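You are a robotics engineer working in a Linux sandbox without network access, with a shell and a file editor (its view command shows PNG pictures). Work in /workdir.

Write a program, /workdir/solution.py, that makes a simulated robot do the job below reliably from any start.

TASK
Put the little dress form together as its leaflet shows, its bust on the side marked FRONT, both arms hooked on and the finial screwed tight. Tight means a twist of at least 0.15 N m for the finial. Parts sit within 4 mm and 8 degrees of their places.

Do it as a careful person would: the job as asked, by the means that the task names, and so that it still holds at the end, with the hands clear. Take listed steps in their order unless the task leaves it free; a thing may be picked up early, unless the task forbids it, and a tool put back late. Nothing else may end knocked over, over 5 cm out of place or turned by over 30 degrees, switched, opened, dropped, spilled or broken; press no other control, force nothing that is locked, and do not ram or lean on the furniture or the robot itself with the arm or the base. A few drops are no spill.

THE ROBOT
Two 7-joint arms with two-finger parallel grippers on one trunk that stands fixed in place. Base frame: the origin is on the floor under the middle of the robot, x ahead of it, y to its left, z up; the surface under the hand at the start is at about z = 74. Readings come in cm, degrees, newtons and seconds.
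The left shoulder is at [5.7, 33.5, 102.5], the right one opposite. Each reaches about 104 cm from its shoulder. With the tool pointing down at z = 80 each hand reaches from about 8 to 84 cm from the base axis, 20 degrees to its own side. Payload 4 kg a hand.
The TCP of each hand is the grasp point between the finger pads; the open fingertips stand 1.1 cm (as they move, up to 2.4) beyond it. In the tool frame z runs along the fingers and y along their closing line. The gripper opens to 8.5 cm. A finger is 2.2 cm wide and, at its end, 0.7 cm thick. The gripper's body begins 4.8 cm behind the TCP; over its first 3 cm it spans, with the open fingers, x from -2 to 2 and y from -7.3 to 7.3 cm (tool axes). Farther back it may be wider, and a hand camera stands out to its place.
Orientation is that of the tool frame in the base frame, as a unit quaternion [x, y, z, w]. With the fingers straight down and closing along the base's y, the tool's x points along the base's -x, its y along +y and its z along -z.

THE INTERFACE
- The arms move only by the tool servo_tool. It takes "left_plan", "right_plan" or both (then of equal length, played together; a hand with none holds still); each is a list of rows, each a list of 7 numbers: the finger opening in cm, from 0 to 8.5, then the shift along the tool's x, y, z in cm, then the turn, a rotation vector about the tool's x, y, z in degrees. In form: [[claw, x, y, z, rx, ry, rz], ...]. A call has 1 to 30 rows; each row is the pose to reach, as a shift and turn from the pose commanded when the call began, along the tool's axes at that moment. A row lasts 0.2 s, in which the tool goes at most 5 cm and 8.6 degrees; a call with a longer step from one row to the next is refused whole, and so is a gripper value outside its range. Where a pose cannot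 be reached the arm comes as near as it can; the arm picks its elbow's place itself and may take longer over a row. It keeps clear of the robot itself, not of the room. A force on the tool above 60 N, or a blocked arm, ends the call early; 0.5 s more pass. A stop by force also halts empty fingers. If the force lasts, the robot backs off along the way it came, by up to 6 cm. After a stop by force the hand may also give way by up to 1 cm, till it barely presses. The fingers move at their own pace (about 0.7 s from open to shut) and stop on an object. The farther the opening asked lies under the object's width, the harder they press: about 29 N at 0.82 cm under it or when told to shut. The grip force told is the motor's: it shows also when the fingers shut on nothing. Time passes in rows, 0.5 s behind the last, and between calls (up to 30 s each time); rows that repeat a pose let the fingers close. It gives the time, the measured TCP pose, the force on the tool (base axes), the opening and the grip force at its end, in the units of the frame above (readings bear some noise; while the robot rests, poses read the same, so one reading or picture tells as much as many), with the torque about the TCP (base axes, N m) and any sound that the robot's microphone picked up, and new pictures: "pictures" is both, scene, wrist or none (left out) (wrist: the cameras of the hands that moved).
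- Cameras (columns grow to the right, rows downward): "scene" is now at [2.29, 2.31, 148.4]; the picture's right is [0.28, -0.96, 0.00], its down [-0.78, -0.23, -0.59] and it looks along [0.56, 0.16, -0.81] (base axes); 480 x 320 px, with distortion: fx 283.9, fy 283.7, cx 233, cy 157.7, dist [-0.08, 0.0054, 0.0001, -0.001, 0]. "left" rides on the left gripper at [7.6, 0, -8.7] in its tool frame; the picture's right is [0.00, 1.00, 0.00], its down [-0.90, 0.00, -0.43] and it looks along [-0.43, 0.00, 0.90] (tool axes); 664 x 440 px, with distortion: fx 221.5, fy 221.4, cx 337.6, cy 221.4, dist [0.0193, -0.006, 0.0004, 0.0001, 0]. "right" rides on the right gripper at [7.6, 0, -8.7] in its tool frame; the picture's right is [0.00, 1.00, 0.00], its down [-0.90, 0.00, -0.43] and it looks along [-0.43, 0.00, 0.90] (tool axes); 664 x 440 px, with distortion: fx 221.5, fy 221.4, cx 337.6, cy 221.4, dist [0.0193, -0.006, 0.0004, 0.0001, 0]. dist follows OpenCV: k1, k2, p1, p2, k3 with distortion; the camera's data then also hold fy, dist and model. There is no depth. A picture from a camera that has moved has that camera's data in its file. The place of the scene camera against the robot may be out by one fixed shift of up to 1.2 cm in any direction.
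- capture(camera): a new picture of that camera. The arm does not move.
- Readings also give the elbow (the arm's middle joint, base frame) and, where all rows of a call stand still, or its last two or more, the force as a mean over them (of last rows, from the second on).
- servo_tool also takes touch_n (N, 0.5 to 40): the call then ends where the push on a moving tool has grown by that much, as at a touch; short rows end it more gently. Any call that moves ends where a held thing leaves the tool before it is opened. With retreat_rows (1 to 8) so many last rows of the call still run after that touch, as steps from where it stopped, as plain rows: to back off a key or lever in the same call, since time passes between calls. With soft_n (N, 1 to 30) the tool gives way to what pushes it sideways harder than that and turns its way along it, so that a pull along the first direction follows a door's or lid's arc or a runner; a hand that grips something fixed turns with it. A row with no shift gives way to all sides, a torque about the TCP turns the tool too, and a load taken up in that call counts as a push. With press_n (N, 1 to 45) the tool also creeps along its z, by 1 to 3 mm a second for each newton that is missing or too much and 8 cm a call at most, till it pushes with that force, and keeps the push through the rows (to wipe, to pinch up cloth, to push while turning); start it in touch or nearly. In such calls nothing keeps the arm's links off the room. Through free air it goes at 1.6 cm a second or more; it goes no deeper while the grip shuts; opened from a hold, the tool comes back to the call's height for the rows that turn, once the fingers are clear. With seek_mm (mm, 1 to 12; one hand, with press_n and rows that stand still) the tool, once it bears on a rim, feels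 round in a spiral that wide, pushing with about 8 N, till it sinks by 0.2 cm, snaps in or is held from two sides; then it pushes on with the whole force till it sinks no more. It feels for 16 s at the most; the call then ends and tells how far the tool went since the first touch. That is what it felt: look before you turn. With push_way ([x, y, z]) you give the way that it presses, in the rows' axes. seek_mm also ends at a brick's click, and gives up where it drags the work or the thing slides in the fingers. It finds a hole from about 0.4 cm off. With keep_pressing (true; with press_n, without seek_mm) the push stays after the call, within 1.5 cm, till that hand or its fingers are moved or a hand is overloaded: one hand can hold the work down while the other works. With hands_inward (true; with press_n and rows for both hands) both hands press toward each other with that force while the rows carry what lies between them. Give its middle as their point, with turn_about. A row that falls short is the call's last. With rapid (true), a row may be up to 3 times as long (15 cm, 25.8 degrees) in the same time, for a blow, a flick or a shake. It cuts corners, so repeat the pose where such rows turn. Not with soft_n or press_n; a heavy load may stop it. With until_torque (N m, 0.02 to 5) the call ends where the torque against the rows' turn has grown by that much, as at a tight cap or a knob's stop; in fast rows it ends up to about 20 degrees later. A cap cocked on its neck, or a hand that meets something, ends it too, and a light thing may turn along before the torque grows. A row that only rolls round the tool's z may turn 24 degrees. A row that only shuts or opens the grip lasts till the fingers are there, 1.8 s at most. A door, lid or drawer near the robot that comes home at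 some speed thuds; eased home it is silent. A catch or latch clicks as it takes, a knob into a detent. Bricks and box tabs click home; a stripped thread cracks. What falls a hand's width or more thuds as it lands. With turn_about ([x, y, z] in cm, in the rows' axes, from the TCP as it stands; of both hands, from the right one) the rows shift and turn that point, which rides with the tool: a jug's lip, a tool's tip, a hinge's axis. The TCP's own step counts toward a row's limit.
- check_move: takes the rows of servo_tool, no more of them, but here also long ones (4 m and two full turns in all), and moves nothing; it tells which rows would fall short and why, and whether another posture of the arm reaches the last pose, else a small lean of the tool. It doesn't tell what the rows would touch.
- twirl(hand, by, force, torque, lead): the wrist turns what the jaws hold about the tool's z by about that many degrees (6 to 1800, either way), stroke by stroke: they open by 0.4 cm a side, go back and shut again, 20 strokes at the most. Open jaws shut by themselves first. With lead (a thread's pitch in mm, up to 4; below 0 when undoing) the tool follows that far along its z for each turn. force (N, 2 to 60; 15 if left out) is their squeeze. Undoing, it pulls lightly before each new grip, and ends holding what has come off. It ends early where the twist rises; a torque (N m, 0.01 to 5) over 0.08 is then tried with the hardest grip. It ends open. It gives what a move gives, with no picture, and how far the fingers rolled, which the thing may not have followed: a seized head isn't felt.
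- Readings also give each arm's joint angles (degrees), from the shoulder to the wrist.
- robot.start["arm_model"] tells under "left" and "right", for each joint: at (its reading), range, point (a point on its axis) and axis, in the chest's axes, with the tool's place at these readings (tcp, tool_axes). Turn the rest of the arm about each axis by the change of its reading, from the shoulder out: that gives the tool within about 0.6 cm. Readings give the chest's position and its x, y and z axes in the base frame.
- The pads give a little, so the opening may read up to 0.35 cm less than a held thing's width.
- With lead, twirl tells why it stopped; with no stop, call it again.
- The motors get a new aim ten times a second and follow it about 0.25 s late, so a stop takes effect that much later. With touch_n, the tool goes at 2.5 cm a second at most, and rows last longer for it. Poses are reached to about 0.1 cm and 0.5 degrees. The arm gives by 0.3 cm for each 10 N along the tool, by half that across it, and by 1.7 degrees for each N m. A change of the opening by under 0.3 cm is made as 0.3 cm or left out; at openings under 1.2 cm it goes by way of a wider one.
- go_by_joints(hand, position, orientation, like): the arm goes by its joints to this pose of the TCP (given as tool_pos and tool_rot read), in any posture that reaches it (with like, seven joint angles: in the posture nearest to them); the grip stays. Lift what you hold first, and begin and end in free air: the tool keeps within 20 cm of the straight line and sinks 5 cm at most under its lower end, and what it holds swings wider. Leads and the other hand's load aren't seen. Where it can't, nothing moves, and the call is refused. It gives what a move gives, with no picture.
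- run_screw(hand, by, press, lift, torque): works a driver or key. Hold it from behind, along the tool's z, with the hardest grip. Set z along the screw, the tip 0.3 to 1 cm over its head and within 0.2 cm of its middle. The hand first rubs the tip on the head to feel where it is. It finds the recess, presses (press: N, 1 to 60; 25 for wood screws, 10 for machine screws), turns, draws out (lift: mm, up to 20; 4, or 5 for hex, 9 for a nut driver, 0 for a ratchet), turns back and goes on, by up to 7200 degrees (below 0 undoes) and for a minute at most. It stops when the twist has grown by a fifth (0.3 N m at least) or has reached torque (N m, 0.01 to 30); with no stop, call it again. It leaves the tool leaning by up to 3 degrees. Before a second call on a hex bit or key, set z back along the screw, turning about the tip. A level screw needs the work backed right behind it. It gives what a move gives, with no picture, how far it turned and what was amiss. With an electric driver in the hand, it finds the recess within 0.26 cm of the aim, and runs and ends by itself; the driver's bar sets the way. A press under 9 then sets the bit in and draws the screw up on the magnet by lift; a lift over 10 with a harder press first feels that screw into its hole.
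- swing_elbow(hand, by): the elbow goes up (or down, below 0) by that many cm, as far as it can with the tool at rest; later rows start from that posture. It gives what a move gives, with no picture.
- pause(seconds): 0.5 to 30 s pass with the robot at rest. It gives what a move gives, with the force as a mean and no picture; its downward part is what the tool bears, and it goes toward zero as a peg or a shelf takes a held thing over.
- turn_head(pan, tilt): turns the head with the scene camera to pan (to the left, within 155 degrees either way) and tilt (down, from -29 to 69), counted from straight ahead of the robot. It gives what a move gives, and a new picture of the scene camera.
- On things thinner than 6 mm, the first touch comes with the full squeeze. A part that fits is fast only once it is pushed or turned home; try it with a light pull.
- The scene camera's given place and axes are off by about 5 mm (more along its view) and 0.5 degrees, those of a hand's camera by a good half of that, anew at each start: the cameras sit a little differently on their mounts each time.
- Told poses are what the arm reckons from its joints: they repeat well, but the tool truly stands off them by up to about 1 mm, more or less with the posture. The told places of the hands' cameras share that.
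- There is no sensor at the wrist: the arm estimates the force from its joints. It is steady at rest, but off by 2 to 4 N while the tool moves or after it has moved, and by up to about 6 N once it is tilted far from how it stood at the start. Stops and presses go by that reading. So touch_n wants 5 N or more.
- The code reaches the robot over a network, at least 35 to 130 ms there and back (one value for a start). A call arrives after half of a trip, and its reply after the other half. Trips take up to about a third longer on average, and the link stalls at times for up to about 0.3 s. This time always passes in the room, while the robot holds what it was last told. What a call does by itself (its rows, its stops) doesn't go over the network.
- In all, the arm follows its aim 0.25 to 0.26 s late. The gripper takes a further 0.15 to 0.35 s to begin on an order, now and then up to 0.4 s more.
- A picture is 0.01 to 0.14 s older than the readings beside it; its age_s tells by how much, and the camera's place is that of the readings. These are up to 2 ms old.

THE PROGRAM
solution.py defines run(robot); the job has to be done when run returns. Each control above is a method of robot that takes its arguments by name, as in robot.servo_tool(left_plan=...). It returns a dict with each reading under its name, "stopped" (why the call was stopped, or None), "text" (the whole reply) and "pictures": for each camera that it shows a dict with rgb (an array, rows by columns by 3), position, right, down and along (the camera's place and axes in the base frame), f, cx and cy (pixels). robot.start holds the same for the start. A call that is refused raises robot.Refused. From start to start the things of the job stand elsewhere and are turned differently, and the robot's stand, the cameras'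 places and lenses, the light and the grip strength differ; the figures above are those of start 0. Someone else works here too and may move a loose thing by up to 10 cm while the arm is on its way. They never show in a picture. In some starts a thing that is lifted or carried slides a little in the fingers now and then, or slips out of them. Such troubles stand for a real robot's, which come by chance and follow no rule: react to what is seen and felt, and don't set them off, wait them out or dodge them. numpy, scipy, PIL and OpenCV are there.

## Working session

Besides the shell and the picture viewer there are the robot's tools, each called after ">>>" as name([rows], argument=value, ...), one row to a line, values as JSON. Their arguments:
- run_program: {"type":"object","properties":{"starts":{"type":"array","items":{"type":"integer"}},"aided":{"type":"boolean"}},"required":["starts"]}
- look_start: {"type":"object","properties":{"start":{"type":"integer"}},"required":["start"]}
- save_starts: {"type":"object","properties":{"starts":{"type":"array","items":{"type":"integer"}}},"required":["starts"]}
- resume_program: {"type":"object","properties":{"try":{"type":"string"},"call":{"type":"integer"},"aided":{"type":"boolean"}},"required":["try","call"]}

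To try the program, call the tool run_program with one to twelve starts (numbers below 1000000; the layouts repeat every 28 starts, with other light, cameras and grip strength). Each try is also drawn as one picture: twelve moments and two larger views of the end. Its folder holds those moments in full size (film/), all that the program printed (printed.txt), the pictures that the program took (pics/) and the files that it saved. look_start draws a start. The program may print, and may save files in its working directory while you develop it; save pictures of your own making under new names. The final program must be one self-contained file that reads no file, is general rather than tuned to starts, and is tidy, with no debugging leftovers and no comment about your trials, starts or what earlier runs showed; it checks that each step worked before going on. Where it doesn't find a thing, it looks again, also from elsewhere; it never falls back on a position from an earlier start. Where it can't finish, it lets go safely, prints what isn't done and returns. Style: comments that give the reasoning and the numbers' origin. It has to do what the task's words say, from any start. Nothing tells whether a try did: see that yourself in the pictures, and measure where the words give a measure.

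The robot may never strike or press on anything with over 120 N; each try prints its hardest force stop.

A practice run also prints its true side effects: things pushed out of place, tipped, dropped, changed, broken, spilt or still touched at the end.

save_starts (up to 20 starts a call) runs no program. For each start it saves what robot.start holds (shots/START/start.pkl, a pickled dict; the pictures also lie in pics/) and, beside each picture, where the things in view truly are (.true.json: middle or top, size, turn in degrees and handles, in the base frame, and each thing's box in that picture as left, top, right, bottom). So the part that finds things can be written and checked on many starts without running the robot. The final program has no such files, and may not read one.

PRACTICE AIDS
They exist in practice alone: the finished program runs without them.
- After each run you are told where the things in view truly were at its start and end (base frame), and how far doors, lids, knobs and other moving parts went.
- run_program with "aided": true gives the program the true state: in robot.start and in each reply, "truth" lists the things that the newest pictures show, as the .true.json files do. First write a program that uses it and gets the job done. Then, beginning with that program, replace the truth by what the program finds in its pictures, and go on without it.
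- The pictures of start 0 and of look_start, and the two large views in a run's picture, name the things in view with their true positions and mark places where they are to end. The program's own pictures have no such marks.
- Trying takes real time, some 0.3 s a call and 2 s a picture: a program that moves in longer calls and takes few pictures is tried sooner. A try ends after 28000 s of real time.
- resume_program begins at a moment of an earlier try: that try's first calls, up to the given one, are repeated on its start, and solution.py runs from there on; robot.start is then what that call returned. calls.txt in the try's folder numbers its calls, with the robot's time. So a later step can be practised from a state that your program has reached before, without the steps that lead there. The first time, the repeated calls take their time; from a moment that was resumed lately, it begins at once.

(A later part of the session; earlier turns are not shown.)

```bash
cd /workdir; cat src/40_rig.py src/50_eyes.py
```

```text
# ---------------------------------------------------------------- moving and looking

class Slipped(Trouble):
    """The part is no longer between the fingers."""


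class Hand:
    """One arm with its gripper and camera."""

    def __init__(self, start, name):
        self.name, self.chain = name, Chain(start, name)
        self.mount = np.zeros(6)        # the camera's true pose in its told frame
        self.aim = None                 # the pose last commanded
        self.opening = OPEN             # the opening last commanded
        self.load = None                # the Thing in its fingers,
        self.held = None                # that thing's pose in the tool frame,
        self.width = None               # its width there,
        self.final = False              # and whether the grasp is meant for fitting it
        self.update(start)
        self.aim = self.tool
        self.camera = inv(self.tool) @ View(start["pictures"][name], self.mount).told

    def update(self, reply):
        self.tool = shift(*reply[self.name + "_tool_pos"])
        self.tool[:3, :3] = Rotation.from_quat(reply[self.name + "_tool_rot"]).as_matrix()
        self.joints = np.array(reply[self.name + "_joint angles"], float)
        self.gap = float(reply[self.name + "_grip_width"])
        self.force = np.array(reply[self.name + "_wrist_force"], float)
        self.torque = np.array(reply[self.name + "_wrist_torque"], float)

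    def carried(self):
        return [(self.load.solid, self.tool @ self.held)] if self.load else []

    def solids(self):
        return [(hand_at(self.gap), self.tool)] + self.carried()


# The links between the joints' points (and the tool's back end), with their radii and a margin.
LINKS = ((1, 3, 6.0), (3, 5, 5.5), (5, 6, 4.8))
TRUNK = np.array([(0, 0, z) for z in range(80, 156, 5)], float)     # the mast with the head on it


class Rig:
    """The robot, and what it knows of the table."""

    def __init__(self, robot):
        self.robot = robot
        self.hands = {name: Hand(robot.start, name) for name in HANDS}
        self.things = {name: Thing(name, name.split()[0]) for name in
                       ("foot", "bust", "hip", "waist", "pole", "arm 1", "arm 2", "finial", "cap")}
        self.room = None

    def other(self, hand):
        return self.hands[OTHER[hand.name]]

    def call(self, control, **arguments):
        try:
            reply = getattr(self.robot, control)(**arguments)
        except self.robot.Refused as refusal:
            raise Trouble(f"{control} was refused: {refusal}") from None
        if control != "capture":        # a picture comes without readings
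            for hand in self.hands.values():
                hand.update(reply)
        return reply

    def known(self, *but):
        """(solid, pose) of the parts that are neither lost nor held."""
        return [(t.solid, t.pose) for t in self.things.values() if t.pose is not None and t not in but]

    # ------------------------------------------------------------ looking

    def view_of(self, hand, picture):
        view = View(picture, hand.mount, hand.tool, hand.gap)
        # The camera's told place strays from the tool's by a millimetre; it is the tool that is steered.
        view.told[:3, 3] += hand.tool[:3, 3] - (view.told @ inv(hand.camera))[:3, 3]
        view.hides = [(hand_at(h.gap, with_camera=h is not hand), h.tool) for h in self.hands.values()]
        return view

    def look(self, hand):
        return self.view_of(hand, self.call("capture", camera=hand.name)["pictures"][hand.name])

    # ------------------------------------------------------------ keeping clear

    def obstacles(self, *but, beside=None):
        """Points on everything to keep clear of; with `beside`, on that hand's fellow too."""
        solids = self.known(*but) + (self.other(beside).solids() if beside else [])
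        return np.vstack([self.room.clutter, skins(solids)])

    def hand_clearance(self, poses, opening, points):
        """The least distance of the hand in these poses from the points and walls, and from the table."""
        shape, least, lowest = hand_at(opening), 5.0, np.inf
        for pose in poses:
            least = min(least, shape.distance(put(inv(pose), points), 3.0).min(initial=5.0))
            table, walls = self.room.distance(put(pose, shape.points))
            least, lowest = min(least, walls.min()), min(lowest, table.min())
        return least, lowest

    def load_clearance(self, solid, poses, points):
        least = 5.0
        for pose in poses:
            least = min(least, solid.distance(put(inv(pose), points), 3.0).min(initial=5.0),
                        self.room.distance(put(pose, solid.points))[1].min())
        return least

    def link_clearance(self, hand, path, points, fellow=None):
        """The least distance of the arm's links from the points, the room and the other arm."""
        def balls(chain, joints):
            at = chain.forward(joints)[1]
            steps = np.linspace(0, 1, 8)[:, None]
            centres = np.concatenate([at[:, a, None] + steps * (at[:, b] - at[:, a])[:, None] for a, b, _ in LINKS], 1)
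            return centres.reshape(-1, 3), np.tile(np.repeat([r for *_, r in LINKS], len(steps)), len(at))
        centres, radii = balls(hand.chain, path)
        least = (cKDTree(TRUNK).query(centres)[0] - radii - 12).min()
        if len(points):
            least = min(least, (cKDTree(points[::2]).query(centres)[0] - radii).min())
        least = min(least, (np.minimum(*self.room.distance(centres)) - radii).min())
        if fellow is not None:
            theirs, their_radii = balls(self.other(hand).chain, fellow)
            tools = hand.chain.forward(path)[0]
            body = np.concatenate([put(tool, [(0, 0, -6), (0, 0, -14)]) for tool in tools])
            centres, radii = np.vstack([centres, body]), np.r_[radii, np.full(len(body), 8.0)]
            least = min(least, (np.linalg.norm(centres[:, None] - theirs, axis=2) - radii[:, None] - their_radii).min())
        return least

    def clearance(self, hand, path, points):
        """The least room that the arm, hand and load have along a row of postures."""
        poses = hand.chain.forward(path)[0]
        least = min(self.link_clearance(hand, path, points, self.other(hand).joints),
                    *self.hand_clearance(poses, max(hand.gap, hand.opening), points))
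        if hand.load:
            poses = poses @ hand.held
            least = min(least, self.load_clearance(hand.load.solid, poses, points),
                        min(put(pose, hand.load.solid.points)[:, 2].min() for pose in poses) - self.room.table)
        return least

    # ------------------------------------------------------------ short moves

    def servo(self, hand, poses, **options):
        """Leads the tool through these poses. Gives why it stopped early, or None."""
        poses = list(poses) + [poses[-1]] * 2       # two more rows let it settle
        for first in range(0, len(poses), 30):
            part, base = poses[first:first + 30], hand.aim
            rows = [[float(hand.opening), *six(inv(base) @ pose).tolist()] for pose in part]
            stopped = self.call("servo_tool", pictures="none", **{hand.name + "_plan": rows}, **options)["stopped"]
            hand.aim = hand.tool if stopped else clean(part[-1])
            self.check_load(hand)
            if stopped:
                return stopped
        return None

    def move(self, hand, goal, step=3.0, **options):
        return self.servo(hand, between(hand.aim, goal, step), **options)

    def move_free(self, hand, goal, step=2.0):
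        """A straight move on which nothing ought to be met."""
        stopped = self.move(hand, goal, step)
        distance, turned_by = gap(hand.tool, goal)
        if stopped or distance > 0.9 or turned_by > 3:
            hand.aim = hand.aim if stopped else hand.tool
            raise Trouble(f"the {hand.name} hand ended {distance:.1f} cm short of its goal ({stopped})")

    def true_aim(self, hand, goal):
        """What to command so that the readings, which trail the aim a little, come to `goal`."""
        return placed(hand.aim @ inv(hand.tool) @ goal, goal[:3, 3] + hand.aim[:3, 3] - hand.tool[:3, 3])

    def grip(self, hand, opening):
        hand.opening = float(np.clip(opening, 0, OPEN))
        self.call("servo_tool", pictures="none", **{hand.name + "_plan": [[hand.opening] + [0.0] * 6] * 4})

    def check_load(self, hand):
        """The pads give by 0.35 cm at the most, so fingers that have shut further are empty."""
        if hand.load and hand.gap < hand.width - 0.55:
            lost, hand.load = hand.load, None
            raise Slipped(f"the {lost.name} has slipped out of the {hand.name} hand")

    # ------------------------------------------------------------ long moves

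    def route(self, hand, goal):
        """Postures to pass on the way to a posture, joined by straight lines in the joints.

        The shortest clear chain is sought among both ends, raised or drawn back by various amounts.
        """
        chain, points = hand.chain, self.obstacles(beside=hand)
        nodes = [hand.joints, goal]
        for joints in nodes[:2]:
            tool = chain.forward(joints)[0][0]
            home = (44, chain.side * 18, tool[2, 3]) - tool[:3, 3]
            for back, rise in ((0, 6), (0, 14), (0.3, 8), (0.6, 8), (0.6, 18), (1, 12), (1, 24), (-0.3, 10)):
                path = chain.follow(joints, between(tool, shift(*(back * home + rise * UP)) @ tool, 6.0))
                if path is not None:
                    nodes.append(path[-1])
        nodes += [np.r_[(a[:6] + b[:6]) / 2, c[6]] for a, b in zip(nodes[5:7], nodes[:-3:-1]) for c in (a, b)]
        rooms = [self.clearance(hand, node[None], points) for node in nodes]
        tips = chain.forward(nodes)[0][:, :3, 3]
        cost = {(a, b): 8 + np.linalg.norm(tips[a] - tips[b]) + 0.15 * np.abs(nodes[a] - nodes[b]).max()
                for a, b in itertools.permutations(range(len(nodes)), 2)
                if all(k < 2 or rooms[k] > 2 for k in (a, b))}
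        checked = set()
        while True:
            best = {0: (0.0, [0])}
            for _ in range(4):
                for (a, b), length in cost.items():
                    if a in best and best[a][0] + length < best.get(b, (np.inf,))[0]:
                        best[b] = (best[a][0] + length, best[a][1] + [b])
            if 1 not in best:
                return None
            order = best[1][1]
            for a, b in zip(order, order[1:]):
                if (a, b) not in checked:
                    count = int(np.abs(nodes[a] - nodes[b]) @ (0.5, 0.5, 0.35, 0.35, 0.2, 0.2, 0.1) / 1.2) + 2
                    path = np.linspace(nodes[a], nodes[b], count)
                    if self.clearance(hand, path, points) < min(2.0, 0.8 * rooms[a] - 0.1, 0.8 * rooms[b] - 0.1):
                        del cost[a, b]
                        break
                    checked.add((a, b))
            else:
                return [nodes[k] for k in order[1:]]

    def travel(self, hand, joints):
        """Takes the arm to a posture; the other arm makes way if it has to."""
        if np.abs(joints - hand.joints).max() < 0.5:
            return
        stops = self.route(hand, joints)
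        if stops is None and not self.other(hand).load and self.park(self.other(hand)):
            stops = self.route(hand, joints)
        if stops is None:
            raise Trouble(f"the {hand.name} arm finds no clear way")
        for stop in stops:
            # Short legs hold the robot to the line that was checked.
            count = int((np.abs(stop - hand.joints) / (35, 35, 45, 45, 60, 45, 110)).max()) + 1
            for posture in np.linspace(hand.joints, stop, count + 1)[1:]:
                goal = hand.chain.forward(posture)[0][0]
                stopped = self.call("go_by_joints", hand=hand.name, position=goal[:3, 3].tolist(), like=posture.tolist(),
                                    orientation=Rotation.from_matrix(goal[:3, :3]).as_quat().tolist())["stopped"]
                arrived = not stopped and gap(hand.tool, goal)[0] < 0.6
                hand.aim = goal if arrived else hand.tool
                self.check_load(hand)
                if not arrived:
                    raise Trouble(f"the {hand.name} arm was stopped on its way ({stopped})")

    def posture_for(self, hand, poses, points, fellow=None):
        """A posture for the first pose from which the arm can go straight on through the others."""
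        line = [p for a, b in zip(poses, poses[1:]) for p in between(a, b)]
        for joints in hand.chain.postures(poses[0])[:5]:
            path = hand.chain.follow(joints, [poses[0]] + line)
            if path is not None and self.link_clearance(hand, path, points, fellow) > 1.5:
                return joints
        return None

    def go_to(self, hand, *poses, fellow=None):
        """Takes the tool to the first pose, in a posture that suits the others too.

        The other arm makes way, unless it has to stay in the posture `fellow`.
        """
        joints = self.posture_for(hand, poses, self.obstacles(), fellow)
        if joints is None:
            raise Trouble(f"the {hand.name} arm has no posture for its next move")
        other, ahead = self.other(hand), hand.chain.follow(joints, [poses[0], *poses])
        ahead = joints[None] if ahead is None else ahead
        if fellow is None and not other.load:
            theirs = skins(other.solids())
            if min(self.link_clearance(hand, ahead, theirs, other.joints),
                   self.hand_clearance(poses, OPEN, theirs)[0]) < 2.9:
                self.park(other)
        self.travel(hand, joints)

    def park(self, hand):
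        """Draws a hand back before its own shoulder, high over the table. Tells if it had to move."""
        side = hand.chain.side
        if hand.tool[0, 3] < 41 and side * hand.tool[1, 3] > 29 and hand.tool[2, 3] > 102:
            return False
        options = [self.posture_for(hand, [placed(lean(side * head, 0), (38, side * 33, 105))], self.obstacles())
                   for head in (90, 180, 270)]
        self.travel(hand, min((j for j in options if j is not None), key=lambda j: abs(j[6] - hand.joints[6])))
        return True


# ---------------------------------------------------------------- keeping track of the parts

TABLE = 74.0
# Where the left hand looks from, as (x, y, z, head, tilt, flip); the right hand mirrors them. The
# hand turns by half a turn on the way, which tells a camera's errors from a part's place.
STATIONS = [(50, 20, 102, 90, 0, False), (67, 27, 100, 0, 25, True), (66, 6, 98, 0, 30, True), (52, 8, 96, 180, 0, False)]


class Moved(Trouble):
    """Something is not where it was last seen."""


class Watch(Rig):
    """Finds the parts, and looks at them again whenever it matters."""

    def loads(self):
        return [pair for hand in self.hands.values() for pair in hand.carried()]

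    def holder(self, thing):
        return next((hand for hand in self.hands.values() if hand.load is thing), None)

    def lost(self):
        return [thing for thing in self.things.values() if thing.pose is None and not self.holder(thing)]

    def sweep(self, hand, stations):
        """Pictures from high over the table. A station gives way to the form and the other hand."""
        views, side = [], hand.chain.side
        self.grip(hand, OPEN)
        for x, y, z, head, tilt, flip in stations:
            points = self.obstacles(beside=hand)
            poses = (placed(lean(side * head, tilt, flip), (x - back, side * (y + out), z + rise))
                     for back, out, rise in ((0, 0, 0), (0, 0, 6), (0, 8, 4), (8, 4, 6), (8, 14, 6), (16, 8, 6)))
            pose = next((p for p in poses if self.hand_clearance([p], OPEN, points)[0] > 2.9
                         and self.posture_for(hand, [p], points) is not None), None)
            try:
                if pose is not None:
                    self.go_to(hand, pose)
                    self.servo(hand, [hand.aim])
                    views.append(self.look(hand))
            except Trouble as trouble:
                print(f"A viewpoint is left out: {trouble}.")
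        self.park(hand)
        return views

    def find(self, views, hull):
        """Seeks all lost parts in these views, the large ones first."""
        for thing in self.lost():
            fit = search(thing.kind, hull, views, self.room.cells, self.known() + self.loads())
            thing.pose = fit.pose if fit else None

    def survey(self):
        """Maps the table, finds the parts, and calibrates both hands' cameras on them."""
        views = [self.view_of(hand, self.robot.start["pictures"][hand.name]) for hand in self.hands.values()]
        mounts = [hand.mount for hand in self.hands.values()]
        adjust([], views, (12, 8, 5, 3), mounts=mounts)
        self.room = Room(Hull(views, TABLE))
        self.room.back = max(self.room.back, 80.0)
        for hand in self.hands.values():
            views += self.sweep(hand, STATIONS)
        hull = Hull(views, TABLE)
        self.room = Room(hull)
        self.find(views, hull)
        found = [thing for thing in self.things.values() if thing.pose is not None]
        fits = [on_table(thing.kind, thing.pose) for thing in found]
        for fit in fits:
            fit.slack[2] = 0.2
        adjust(fits, views, (4, 3, 2, 2), mounts=mounts)
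        for thing, fit in zip(found, fits):
            thing.pose = fit.pose
        self.room.note_clutter(Hull(views, TABLE), self.known())

    def find_lost(self):
        """Looks the table over again, with the hands that are free."""
        views = [view for hand in self.hands.values() if not hand.load for view in self.sweep(hand, STATIONS)]
        tall = [(t.solid, t.pose) for t in self.things.values() if t.fitted and t.pose is not None]
        self.find(views, Hull(views, TABLE, tall + self.loads()))

    def recheck(self, view, wanted):
        """Sees whether a part, and the loose ones around it, still lie where they lay."""
        place, gone = wanted.middle, []
        for thing in self.things.values():
            if thing.pose is None or thing.fitted or np.linalg.norm(thing.middle - place) > 25:
                continue
            fit = on_table(thing.kind, thing.pose, 0.3 if thing is wanted else 0.15)
            adjust([fit], [view], (6, 4, 2, 2) if thing is wanted else (4, 2), self.known(thing) + self.loads())
            self.note("recheck", thing, fit)
            if fit.seen > 20 and fit.support < (0.45 if thing is wanted else 0.25):
                gone.append(thing)
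            elif thing is wanted:
                thing.pose = fit.pose
        for thing in gone:
            thing.pose = None
        if gone:
            raise Moved(f"the {' and the '.join(thing.name for thing in gone)} is no longer where it lay")

    # ------------------------------------------------------------ the form, and what a hand holds

    def form(self, *but):
        """The parts fitted so far as one solid, in the foot's frame."""
        to_foot = inv(self.things["foot"].pose)
        return Solid([(material, put(to_foot @ thing.pose, corners)) for thing in self.things.values()
                      if thing.fitted and thing not in but for material, corners in thing.solid.pieces])

    def shift_form(self, pose):
        change = pose @ inv(self.things["foot"].pose)
        for thing in self.things.values():
            if thing.fitted:
                thing.pose = clean(change @ thing.pose)

    def loose(self):
        return self.known(*[thing for thing in self.things.values() if thing.fitted])

    def in_hand(self, hand, views, others):
        """A fit of the hand's load. The pads hold it across; it can only slide and turn between them."""
        pose = hand.tool @ hand.held
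        about = placed(hand.tool, put(hand.tool, (0, 0, fingertip(hand.gap) - 1)))
        best = None
        for loose, reaches in ((1, (6, 4, 2)), (3, (24, 16, 10, 6, 4, 2))):
            fit = Fit(hand.load.solid, pose, about, [0.25 * loose, 0.12, 0.25 * loose, 1.5, 3 * loose, 1.5])
            adjust([fit], views, reaches, others)
            self.note("in hand", hand.load, fit)
            if best is None or fit.support > best.support + 0.05:
                best = fit
            if best.support > 0.7:
                break
        return best

    def check_grasp(self, hand, views):
        fit = self.in_hand(hand, views, self.known())
        if fit.support > 0.35:
            hand.held = inv(hand.tool) @ fit.pose
        return fit.support > 0.35

    def measure(self, views, host, hand=None):
        """Measures the form, its part `host` and a hand's load in the same views.

        The cameras' errors then hardly enter into how they stand to one another.
        """
        foot, others = self.things["foot"], self.loose()
        whole = Fit(self.form(), foot.pose, foot.pose, (0.6, 0.6, 0.05, 0.05, 0.05, 3))
        drifts = [view.drift for view in views[1:]]
        adjust([whole], views, (8, 5, 3), others + self.loads(), drifts=drifts)
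        self.note("form", foot, whole)
        if whole.support < 0.35:
            raise Moved("the form is no longer where it stood")
        self.shift_form(whole.pose)
        fits = [Fit(host.solid, host.pose, host.pose, (0.1, 0.1, 0.05, 0.3, 0.3, 2))]
        if hand:
            fits.append(self.in_hand(hand, views, self.known()))
        adjust(fits, views, (3, 2, 2), self.known(host), drifts=drifts)
        self.note("host", host, fits[0])
        host.pose = fits[0].pose
        if hand:
            self.note("load", hand.load, fits[1])
            if fits[1].support < 0.3:
                raise Trouble(f"the {hand.load.name} is not seen as it should sit in the hand")
            hand.held = inv(hand.tool) @ fits[1].pose

    def note(self, *details):
        pass
```

```bash
cd /workdir; cat src/60_plan.py src/70_work.py
```

```text
# ---------------------------------------------------------------- choosing grasps and places

SPARE = 2.0         # the fingers open by this much more than a part's width
ABOVE = 2.5         # a part comes to the form this far over its entry
BACK_OFF = 6.0      # a hand that has let go draws back along its fingers by this much

Seat = namedtuple("Seat", "host offset")       # a place on the form: the host's pose times the offset


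def cheapest(candidates, price, enough=4, patience=150):
    """The best of (guess, item) pairs as (cost, item), or None.

    `price` gives what an item costs on top of its guess, inf if it will not do. That takes time,
    so the items are priced in the order of their guesses, till a few have turned out usable.
    """
    best, usable = None, 0
    for guess, item in sorted((c for c in candidates if c[0] < np.inf), key=lambda c: c[0])[:patience]:
        if usable == enough or (best and guess >= best[0]):
            break
        cost = guess + price(item)
        usable += cost < np.inf
        if cost < (best[0] if best else np.inf):
            best = cost, item
    return best


class Planner(Watch):
    """Works out, from what is known now, how a part can get to its place."""

    def way_price(self, hand, poses, opening, points, least=0.5, fellow=None):
        """The price of leading a hand straight through these poses: it grows as the room shrinks."""
        line = [poses[0]] + [p for a, b in zip(poses, poses[1:]) for p in between(a, b, 1.5)]
        room, height = self.hand_clearance(line, opening, points)
        if room < least or height < 0 or self.posture_for(hand, poses, points, fellow) is None:
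            return np.inf
        return 0.8 * max(0.0, 2.5 - room)

    # ------------------------------------------------------------ on the table

    def table_way(self, solid, pose, grasp):
        """The tool over a part and at it, the fingertips kept 1.5 mm off the table."""
        tool = pose @ grasp.tool
        tips = put(tool, Solid(pads(grasp.width)).points)[:, 2].min()
        tool = shift(z=np.clip(self.room.table + 0.15 - tips, 0, 0.4)) @ tool
        return [shift(z=max(5.0, put(pose, solid.points)[:, 2].max() + 2.5 - tips)) @ tool, tool]

    def table_price(self, hand, thing, pose, grasp):
        poses = self.table_way(thing.solid, pose, grasp)
        if self.hand_clearance(between(*poses, 1.5), grasp.width + SPARE, put(pose, thing.solid.skin))[0] < 0.2:
            return np.inf
        return self.way_price(hand, poses, grasp.width + SPARE, self.obstacles(thing), 0.7)

    def picks(self, thing, pose, onward):
        """(guess, (hand, grasp)) for taking a part; `onward` gives the cost of what follows."""
        for hand in self.hands.values():
            for index, grasp in enumerate(GRASPS[thing.kind]):
                tool = pose @ grasp.tool
                if tool[2, 2] < -0.45:          # no flatter than 63 degrees: the wrist must clear the table
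                    strain = hand.chain.strain(tool)
                    if strain < np.inf:
                        yield grasp.cost + strain + onward(hand, index), (hand, grasp)

    # ------------------------------------------------------------ on the form

    def seats(self, thing):
        """The ways in which a part may sit on the form."""
        name, offset = SEATS[thing.kind]
        host = self.things[name]
        if thing.kind == "arm":
            taken = [t.pose[:3, 3] for t in self.things.values() if t.kind == "arm" and t.fitted]
            return [Seat(host, side @ offset) for side in (turn(), turn(z=180))
                    if all(np.linalg.norm((host.pose @ side @ offset)[:3, 3] - p) > SOCKET_Y for p in taken)]
        return [Seat(host, offset @ turn(z=spin)) for spin in range(0, 360, SYMMETRY[thing.kind] or 15)]

    def form_way(self, thing, seat, tool):
        """The tool over the form, with the part seated, and drawn back."""
        seated = seat.host.pose @ seat.offset @ tool
        return [shift(z=way_in(thing.kind) + ABOVE) @ seated, seated, seated @ shift(z=-BACK_OFF)]

    def choose_seat(self, hand, thing, tool, width):
        """(cost, seat) for a part that is held with the tool at this pose in its frame."""
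        points = self.obstacles(thing)
        ways = [(seat, self.form_way(thing, seat, tool)) for seat in self.seats(thing)]
        best = cheapest([(max(hand.chain.strain(pose) for pose in way[:2]), (seat, way)) for seat, way in ways],
                        lambda item: self.way_price(hand, item[1], width + 1.2, points, 0.2), enough=2, patience=6)
        return best and (best[0], best[1][0])

    def seating_costs(self, thing):
        """A function that gives the cost of fitting a part with a hand and one of its grasps."""
        @functools.lru_cache(maxsize=None)
        def cost(hand, index):
            grasp = GRASPS[thing.kind][index]
            if not SYMMETRY[thing.kind]:        # a round part: the grasp's heading does not matter
                first = next(k for k, g in enumerate(GRASPS[thing.kind]) if np.allclose(g.tool[2], grasp.tool[2]))
                if first != index:
                    return cost(hand, first)
            best = grasp.final and self.choose_seat(hand, thing, grasp.tool, grasp.width)
            return best[0] if best else np.inf
        return cost

    # ------------------------------------------------------------ ways round

    def choose_pick(self, thing):
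        """(hand, grasp): if possible one that fits the part, else one that can pass it on."""
        seating = self.seating_costs(thing)

        def price(item):
            return self.table_price(item[0], thing, thing.pose, item[1])

        def price_with(onward):
            def total(item):
                cost = price(item)
                best = cost < np.inf and onward(item[0], thing, item[1], seating)
                return cost + best[0] if best else np.inf
            return total

        best = cheapest(self.picks(thing, thing.pose, seating), price)
        if best is None or best[0] > 7:
            onward = self.choose_hand_over if thing.kind == "arm" else self.choose_spot
            detour = cheapest(self.picks(thing, thing.pose, lambda *_: 4.0), price_with(onward), enough=2, patience=40)
            best = min(filter(None, (best, detour)), key=lambda b: b[0], default=None)
        if best is None:
            raise Trouble(f"no way is found to take the {thing.name}")
        return best[1]

    def choose_spot(self, hand, thing, grasp, seating):
        """(cost, pose): where to put a part down, so that it can then be taken the right way."""
        points = self.obstacles(thing)
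        tree, candidates = cKDTree(points[points[:, 2] < self.room.table + 12, :2]), []
        for down in RESTS.get(thing.kind, [STANDING]):
            rest = resting(thing.kind, down)
            for x, y, yaw in itertools.product((44, 51, 58), range(-28, 29, 7), range(0, 360, 30)):
                pose = shift(x, y, self.room.table) @ turn(z=yaw) @ rest
                tool = pose @ grasp.tool
                if tool[2, 2] < -0.45 and hand.chain.strain(tool) < 3:
                    room = tree.query(put(pose, thing.solid.skin[::6])[:, :2])[0].min()
                    if room > 3:
                        after = min((guess for guess, _ in self.picks(thing, pose, seating)), default=np.inf)
                        candidates.append((hand.chain.strain(tool) + after + 0.3 * max(0, 8 - room), pose))

        def price(pose):
            cost = self.table_price(hand, thing, pose, grasp)
            options = list(self.picks(thing, pose, seating))
            best = cost < np.inf and cheapest(options, lambda o: self.table_price(o[0], thing, pose, o[1]), 1, 6)
            return cost + best[0] - min(guess for guess, _ in options) if best else np.inf
        return cheapest(candidates, price, enough=3, patience=60)

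    def choose_hand_over(self, giver, thing, grasp, seating):
        """(cost, (the giver's pose, the taker's grasp)) for passing a part from hand to hand.

        That is done low over the table, so that a part that slips has not far to fall.
        """
        taker, points, candidates = self.other(giver), self.obstacles(thing), []
        for index, theirs in enumerate(GRASPS[thing.kind]):
            if not theirs.final or seating(taker, index) == np.inf:
                continue
            across = inv(grasp.tool) @ theirs.tool
            room = self.hand_clearance_from(across, theirs.width, grasp.width)
            if room < 0.4:
                continue
            for head, tilt, roll in itertools.product((30, 60, 90), (20, 40, 60, 75), range(0, 360, 20)):
                axes = lean(-giver.chain.side * head, tilt) @ turn(z=roll)
                if (axes @ across)[2, 2] < -0.15:
                    for place in itertools.product((43, 49), (-14, 0, 14), (85, 92)):
                        pose = placed(axes, place)
                        candidates.append((theirs.cost + seating(taker, index) + max(0, 1.5 - room) + (place[2] - 85) / 7
                                           + giver.chain.strain(pose) + taker.chain.strain(pose @ across)
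                                           + max(pose[2, 2], (pose @ across)[2, 2]) + 1, (pose, theirs)))

        def price(item):
            pose, theirs = item
            part = pose @ inv(grasp.tool)
            ways = [pose, pose @ shift(z=-BACK_OFF)], [part @ theirs.tool @ shift(z=-BACK_OFF), part @ theirs.tool]
            if (min(min(self.hand_clearance(way, OPEN, points)) for way in ways) < 2.5
                    or self.load_clearance(thing.solid, [part], points) < 2.5):
                return np.inf
            joints = self.posture_for(giver, ways[0], points)
            return np.inf if joints is None else self.way_price(taker, ways[1], OPEN, points, 2.5, joints)
        return cheapest(candidates, price, enough=1, patience=400)

    @staticmethod
    def hand_clearance_from(across, width, fellow_width):
        """The room between two hands, as one comes to the pose `across` in the other's frame."""
        shape, fellow = hand_at(width + SPARE), hand_at(fellow_width + 1.2).skin
        return min(shape.distance(put(inv(across @ shift(z=-back)), fellow), 3.0).min() for back in (0, 2, 4, 6))

    # ------------------------------------------------------------ where to watch from

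    def viewpoint(self, watcher, way, groups, joint):
        """A pose from which the free hand sees the other one's work, square to that one's own view.

        The working hand will go through the poses `way`. Each of `groups` is a set of points of
        which a good share should be seen.
        """
        worker = self.other(watcher)
        line = [way[0]] + [p for a, b in zip(way, way[1:]) for p in between(a, b, 4.0)]
        points = np.vstack([self.obstacles(beside=watcher), skins((hand_at(worker.gap + SPARE), p) for p in line)])
        fellow = worker.chain.follow(worker.joints, line)
        fellow = worker.joints if fellow is None else fellow
        screens = self.known() + worker.solids()
        own = unit((joint - (worker.tool @ worker.camera)[:3, 3]) * (1, 1, 0))
        candidates = []
        for head, (tilt, flip), distance, rise in itertools.product(
                range(-135, 136, 15), ((20, False), (35, False), (50, False), (60, True), (78, True)), (16, 20, 25), (-18, 0, 12)):
            axes = lean(head, tilt, flip)
            sight = put(turn(z=head), (np.sin(dip := np.radians(tilt + (-25.5 if flip else 25.5) + rise)), 0, -np.cos(dip)))
            pose = placed(axes, joint - distance * sight - put(axes, watcher.camera[:3, 3]))
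            candidates.append((watcher.chain.strain(pose) + 4 * (unit(sight * (1, 1, 0)) @ own) ** 2
                               + distance / 6 + 3 * sight[2] ** 2, pose))

        def price(pose):
            if min(self.hand_clearance([pose], OPEN, points)) < 2.9:
                return np.inf
            camera, cost = pose @ watcher.camera, 0.0
            for group in groups:
                local, rays = put(inv(camera), group), group - camera[:3, 3]
                depth = np.linalg.norm(rays, axis=1)
                seen = (np.abs(local[:, :2]) < local[:, 2:] * (1.3, 0.9)).all(1)
                for solid, at in screens + [(hand_at(OPEN, with_camera=False), pose)]:
                    seen &= solid.hit(put(inv(at), camera[:3, 3]), rays / depth[:, None] @ at[:3, :3])[0] > depth - 0.5
                cost -= np.log(min(1.0, 0.05 + 2 * seen.mean()))
            return np.inf if self.posture_for(watcher, [pose], points, fellow) is None else cost
        best = cheapest(candidates, price, enough=40, patience=600)


# ---------------------------------------------------------------- handling the parts

TOUCH = 7.0         # N; the force reading wanders by up to 4 N on the move


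class Fitter(Planner):
    """Takes the parts and puts them on the form."""

    def close_on(self, hand, thing, grasp):
        """Shuts the fingers, and tells whether they stopped at the part's width."""
        self.grip(hand, 0.0)
        return abs(hand.gap - grasp.width + 0.1) < 0.35

    def take_charge(self, hand, thing, held, final):
        hand.load, hand.held, hand.width, hand.final, thing.pose = thing, held, hand.gap, final, None

    def let_go(self, hand, spare=1.2):
        """Opens the fingers. Gives the part and the pose in which it was left."""
        thing, pose, hand.load = hand.load, hand.tool @ hand.held, None
        self.grip(hand, hand.width + spare)
        return thing, pose

    def pick(self, thing, hand, grasp):
        before = thing.pose
        self.grip(hand, OPEN)
        self.go_to(hand, *self.table_way(thing.solid, thing.pose, grasp))
        self.servo(hand, [hand.aim])
        self.recheck(self.look(hand), thing)
        if np.linalg.norm(thing.middle - put(before, thing.solid.middle)) > 0.6:
            raise Moved(f"the {thing.name} has shifted")
        over, at = self.table_way(thing.solid, thing.pose, grasp)
        self.grip(hand, grasp.width + SPARE)
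        self.move_free(hand, self.true_aim(hand, over))
        up = hand.aim
        stopped = self.move(hand, shift(z=at[2, 3] - hand.tool[2, 3]) @ up, 0.4, touch_n=TOUCH)
        if (stopped and hand.tool[2, 3] > at[2, 3] + 0.3) or not self.close_on(hand, thing, grasp):
            found = "met something on the way down" if stopped else f"shut to {hand.gap:.1f} cm"
            self.grip(hand, grasp.width + SPARE)
            self.move_free(hand, up)
            thing.pose = None
            raise Moved(f"the fingers {found} at the {thing.name}")
        self.take_charge(hand, thing, inv(at) @ thing.pose, grasp.final)
        self.move_free(hand, up, 1.0)
        self.check_grasp(hand, [self.look(hand)])

    def put_down(self, hand, pose):
        thing = hand.load
        over, at = self.table_way(thing.solid, pose, Grasp(inv(hand.held), hand.width, 0, False))
        self.go_to(hand, over, at)
        up = hand.aim
        self.move(hand, shift(z=0.6) @ at, 0.5, touch_n=TOUCH) or self.move(hand, shift(z=-0.15) @ at, 0.1, touch_n=TOUCH)
        thing, thing.pose = self.let_go(hand, SPARE)
        self.move_free(hand, up, 1.0)
        self.grip(hand, OPEN)
        self.recheck(self.look(hand), thing)

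    def hand_over(self, giver, pose, grasp):
        thing, taker = giver.load, self.other(giver)
        self.go_to(giver, pose, pose @ shift(z=-BACK_OFF))
        self.grip(taker, OPEN)
        at = giver.tool @ giver.held @ grasp.tool
        self.go_to(taker, at @ shift(z=-BACK_OFF), at, fellow=giver.joints)
        self.servo(taker, [taker.aim])
        if not self.check_grasp(giver, [self.look(giver), self.look(taker)]):
            raise Trouble(f"the {thing.name} is not seen as it should sit in the hand")
        at = giver.tool @ giver.held @ grasp.tool
        self.grip(taker, grasp.width + SPARE)
        self.move_free(taker, self.true_aim(taker, at @ shift(z=-BACK_OFF + 1.5)))
        back = taker.aim
        if self.move(taker, self.true_aim(taker, at), 0.4, touch_n=TOUCH) or not self.close_on(taker, thing, grasp):
            self.grip(taker, grasp.width + SPARE)
            self.move_free(taker, back)
            raise Trouble(f"the {taker.name} hand did not get hold of the {thing.name}")
        _, part = self.let_go(giver)
        self.take_charge(taker, thing, inv(taker.tool) @ part, grasp.final)
        self.move_free(giver, giver.aim @ shift(z=-BACK_OFF), 1.0)
        self.grip(giver, OPEN)
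        self.check_grasp(taker, [self.look(taker), self.look(giver)])
        self.park(giver)

    # ------------------------------------------------------------ at the form

    def attend(self, hand, seat):
        """Brings the part over its seat, and the other hand's camera to the side of it."""
        thing, watcher = hand.load, self.other(hand)
        way = self.form_way(thing, seat, inv(hand.held))
        self.go_to(hand, *way)
        joint = (seat.host.pose @ seat.offset)[:3, 3] + (0 if thing.kind in ("pole", "arm") else way_in(thing.kind)) * UP
        host = put(seat.host.pose, seat.host.solid.skin)
        groups = (skins(hand.carried()), host[np.argsort(np.linalg.norm(host - joint, axis=1))[:120]],
                  skins((t.solid, t.pose) for t in self.things.values() if t.fitted))
        pose = self.viewpoint(watcher, way, [group[::len(group) // 60 + 1] for group in groups], joint)
        if pose is None:
            raise Trouble("the free hand finds no place to watch from")
        self.grip(watcher, OPEN)
        self.go_to(watcher, pose, fellow=hand.joints)
        self.servo(watcher, [watcher.aim])

    def line_up(self, hand, seat, height):
        """Steers the part to stand `height` over its entry. Gives the way from there to the seat."""
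        thing, watcher = hand.load, self.other(hand)
        for attempt in range(4):
            self.measure([self.look(hand), self.look(watcher)], seat.host, hand)
            place = seat.host.pose @ seat.offset
            part = hand.tool @ hand.held
            goal = place @ shift(z=way_in(thing.kind) + height)
            tip = (0, 0, -PEG if thing.kind == "arm" else 0)
            miss = put(goal, tip) - put(part, tip)
            self.note("miss", thing, miss, gap(part, goal))
            # The arm itself lands within about half a millimetre, so the demand eases as it tries.
            if np.linalg.norm(miss[:2]) < 0.04 + 0.02 * attempt and abs(miss[2]) < 0.3 and gap(part, goal)[1] < 0.9:
                break
            if np.linalg.norm(miss) > ABOVE + 1.5:
                raise Moved(f"the {thing.name} is far off its way to the form")
            self.move_free(hand, self.true_aim(hand, goal @ inv(hand.held)), 0.5)
        return place[:3, 3] - (hand.tool @ hand.held)[:3, 3]

    def lower(self, hand, way):
        """Feels its way down: slowly at the entry and at the seat. Gives the height still left."""
        start, top, depth = hand.aim, hand.tool[2, 3], -way[2]
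        stages = [(2.2, 0.1), (depth - 0.5, 0.5)] if depth > 3.5 else []
        for down, step in stages + [(depth + 0.4, 0.1)]:
            if self.move(hand, shift(*(way * down / depth)) @ start, step, touch_n=2 * TOUCH):
                break
        return hand.tool[2, 3] - (top - depth)

    def insert(self, hand, seat):
        thing, watcher = hand.load, self.other(hand)
        self.attend(hand, seat)
        for _ in range(3):
            way = self.line_up(hand, seat, 0.8)
            start = hand.aim
            left = self.lower(hand, way)
            self.note("lowered", thing, left, hand.force)
            if left < 0.25:
                break
            self.move_free(hand, start, 0.5)
        else:
            raise Trouble(f"the {thing.name} sticks {left:.1f} cm over its seat")
        self.move(hand, shift(z=-0.6) @ hand.aim, 0.05, touch_n=12)
        self.note("pressed", thing, hand.tool[2, 3], hand.force)
        self.let_go(hand)
        thing.pose, thing.fitted = seat.host.pose @ seat.offset, True
        self.move_free(hand, hand.aim @ shift(z=-BACK_OFF), 1.0)
        self.grip(hand, OPEN)
        if thing.kind == "pole":        # it is the same on all four sides; its frame follows the foot's
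            thing.pose = seat.host.pose @ SEATS["pole"][1]
        self.measure([self.look(hand), self.look(watcher)], thing)

    def advance(self, thing):
        """Takes a part one step further from wherever it is."""
        if self.lost():
            self.find_lost()
            if thing in self.lost():
                raise Trouble(f"the {thing.name} is not found")
        hand = self.holder(thing)
        if hand is None:
            self.pick(thing, *self.choose_pick(thing))
            return
        grasp = Grasp(inv(hand.held), hand.width, 0, hand.final)
        if best := hand.final and self.choose_seat(hand, thing, grasp.tool, grasp.width):
            self.insert(hand, best[1])
        elif best := thing.kind == "arm" and self.choose_hand_over(hand, thing, grasp, self.seating_costs(thing)):
            self.hand_over(hand, *best[1])
        elif best := self.choose_spot(hand, thing, grasp, self.seating_costs(thing)):
            self.put_down(hand, best[1])
        else:
            raise Trouble(f"no way is found to go on with the {thing.name}")
```

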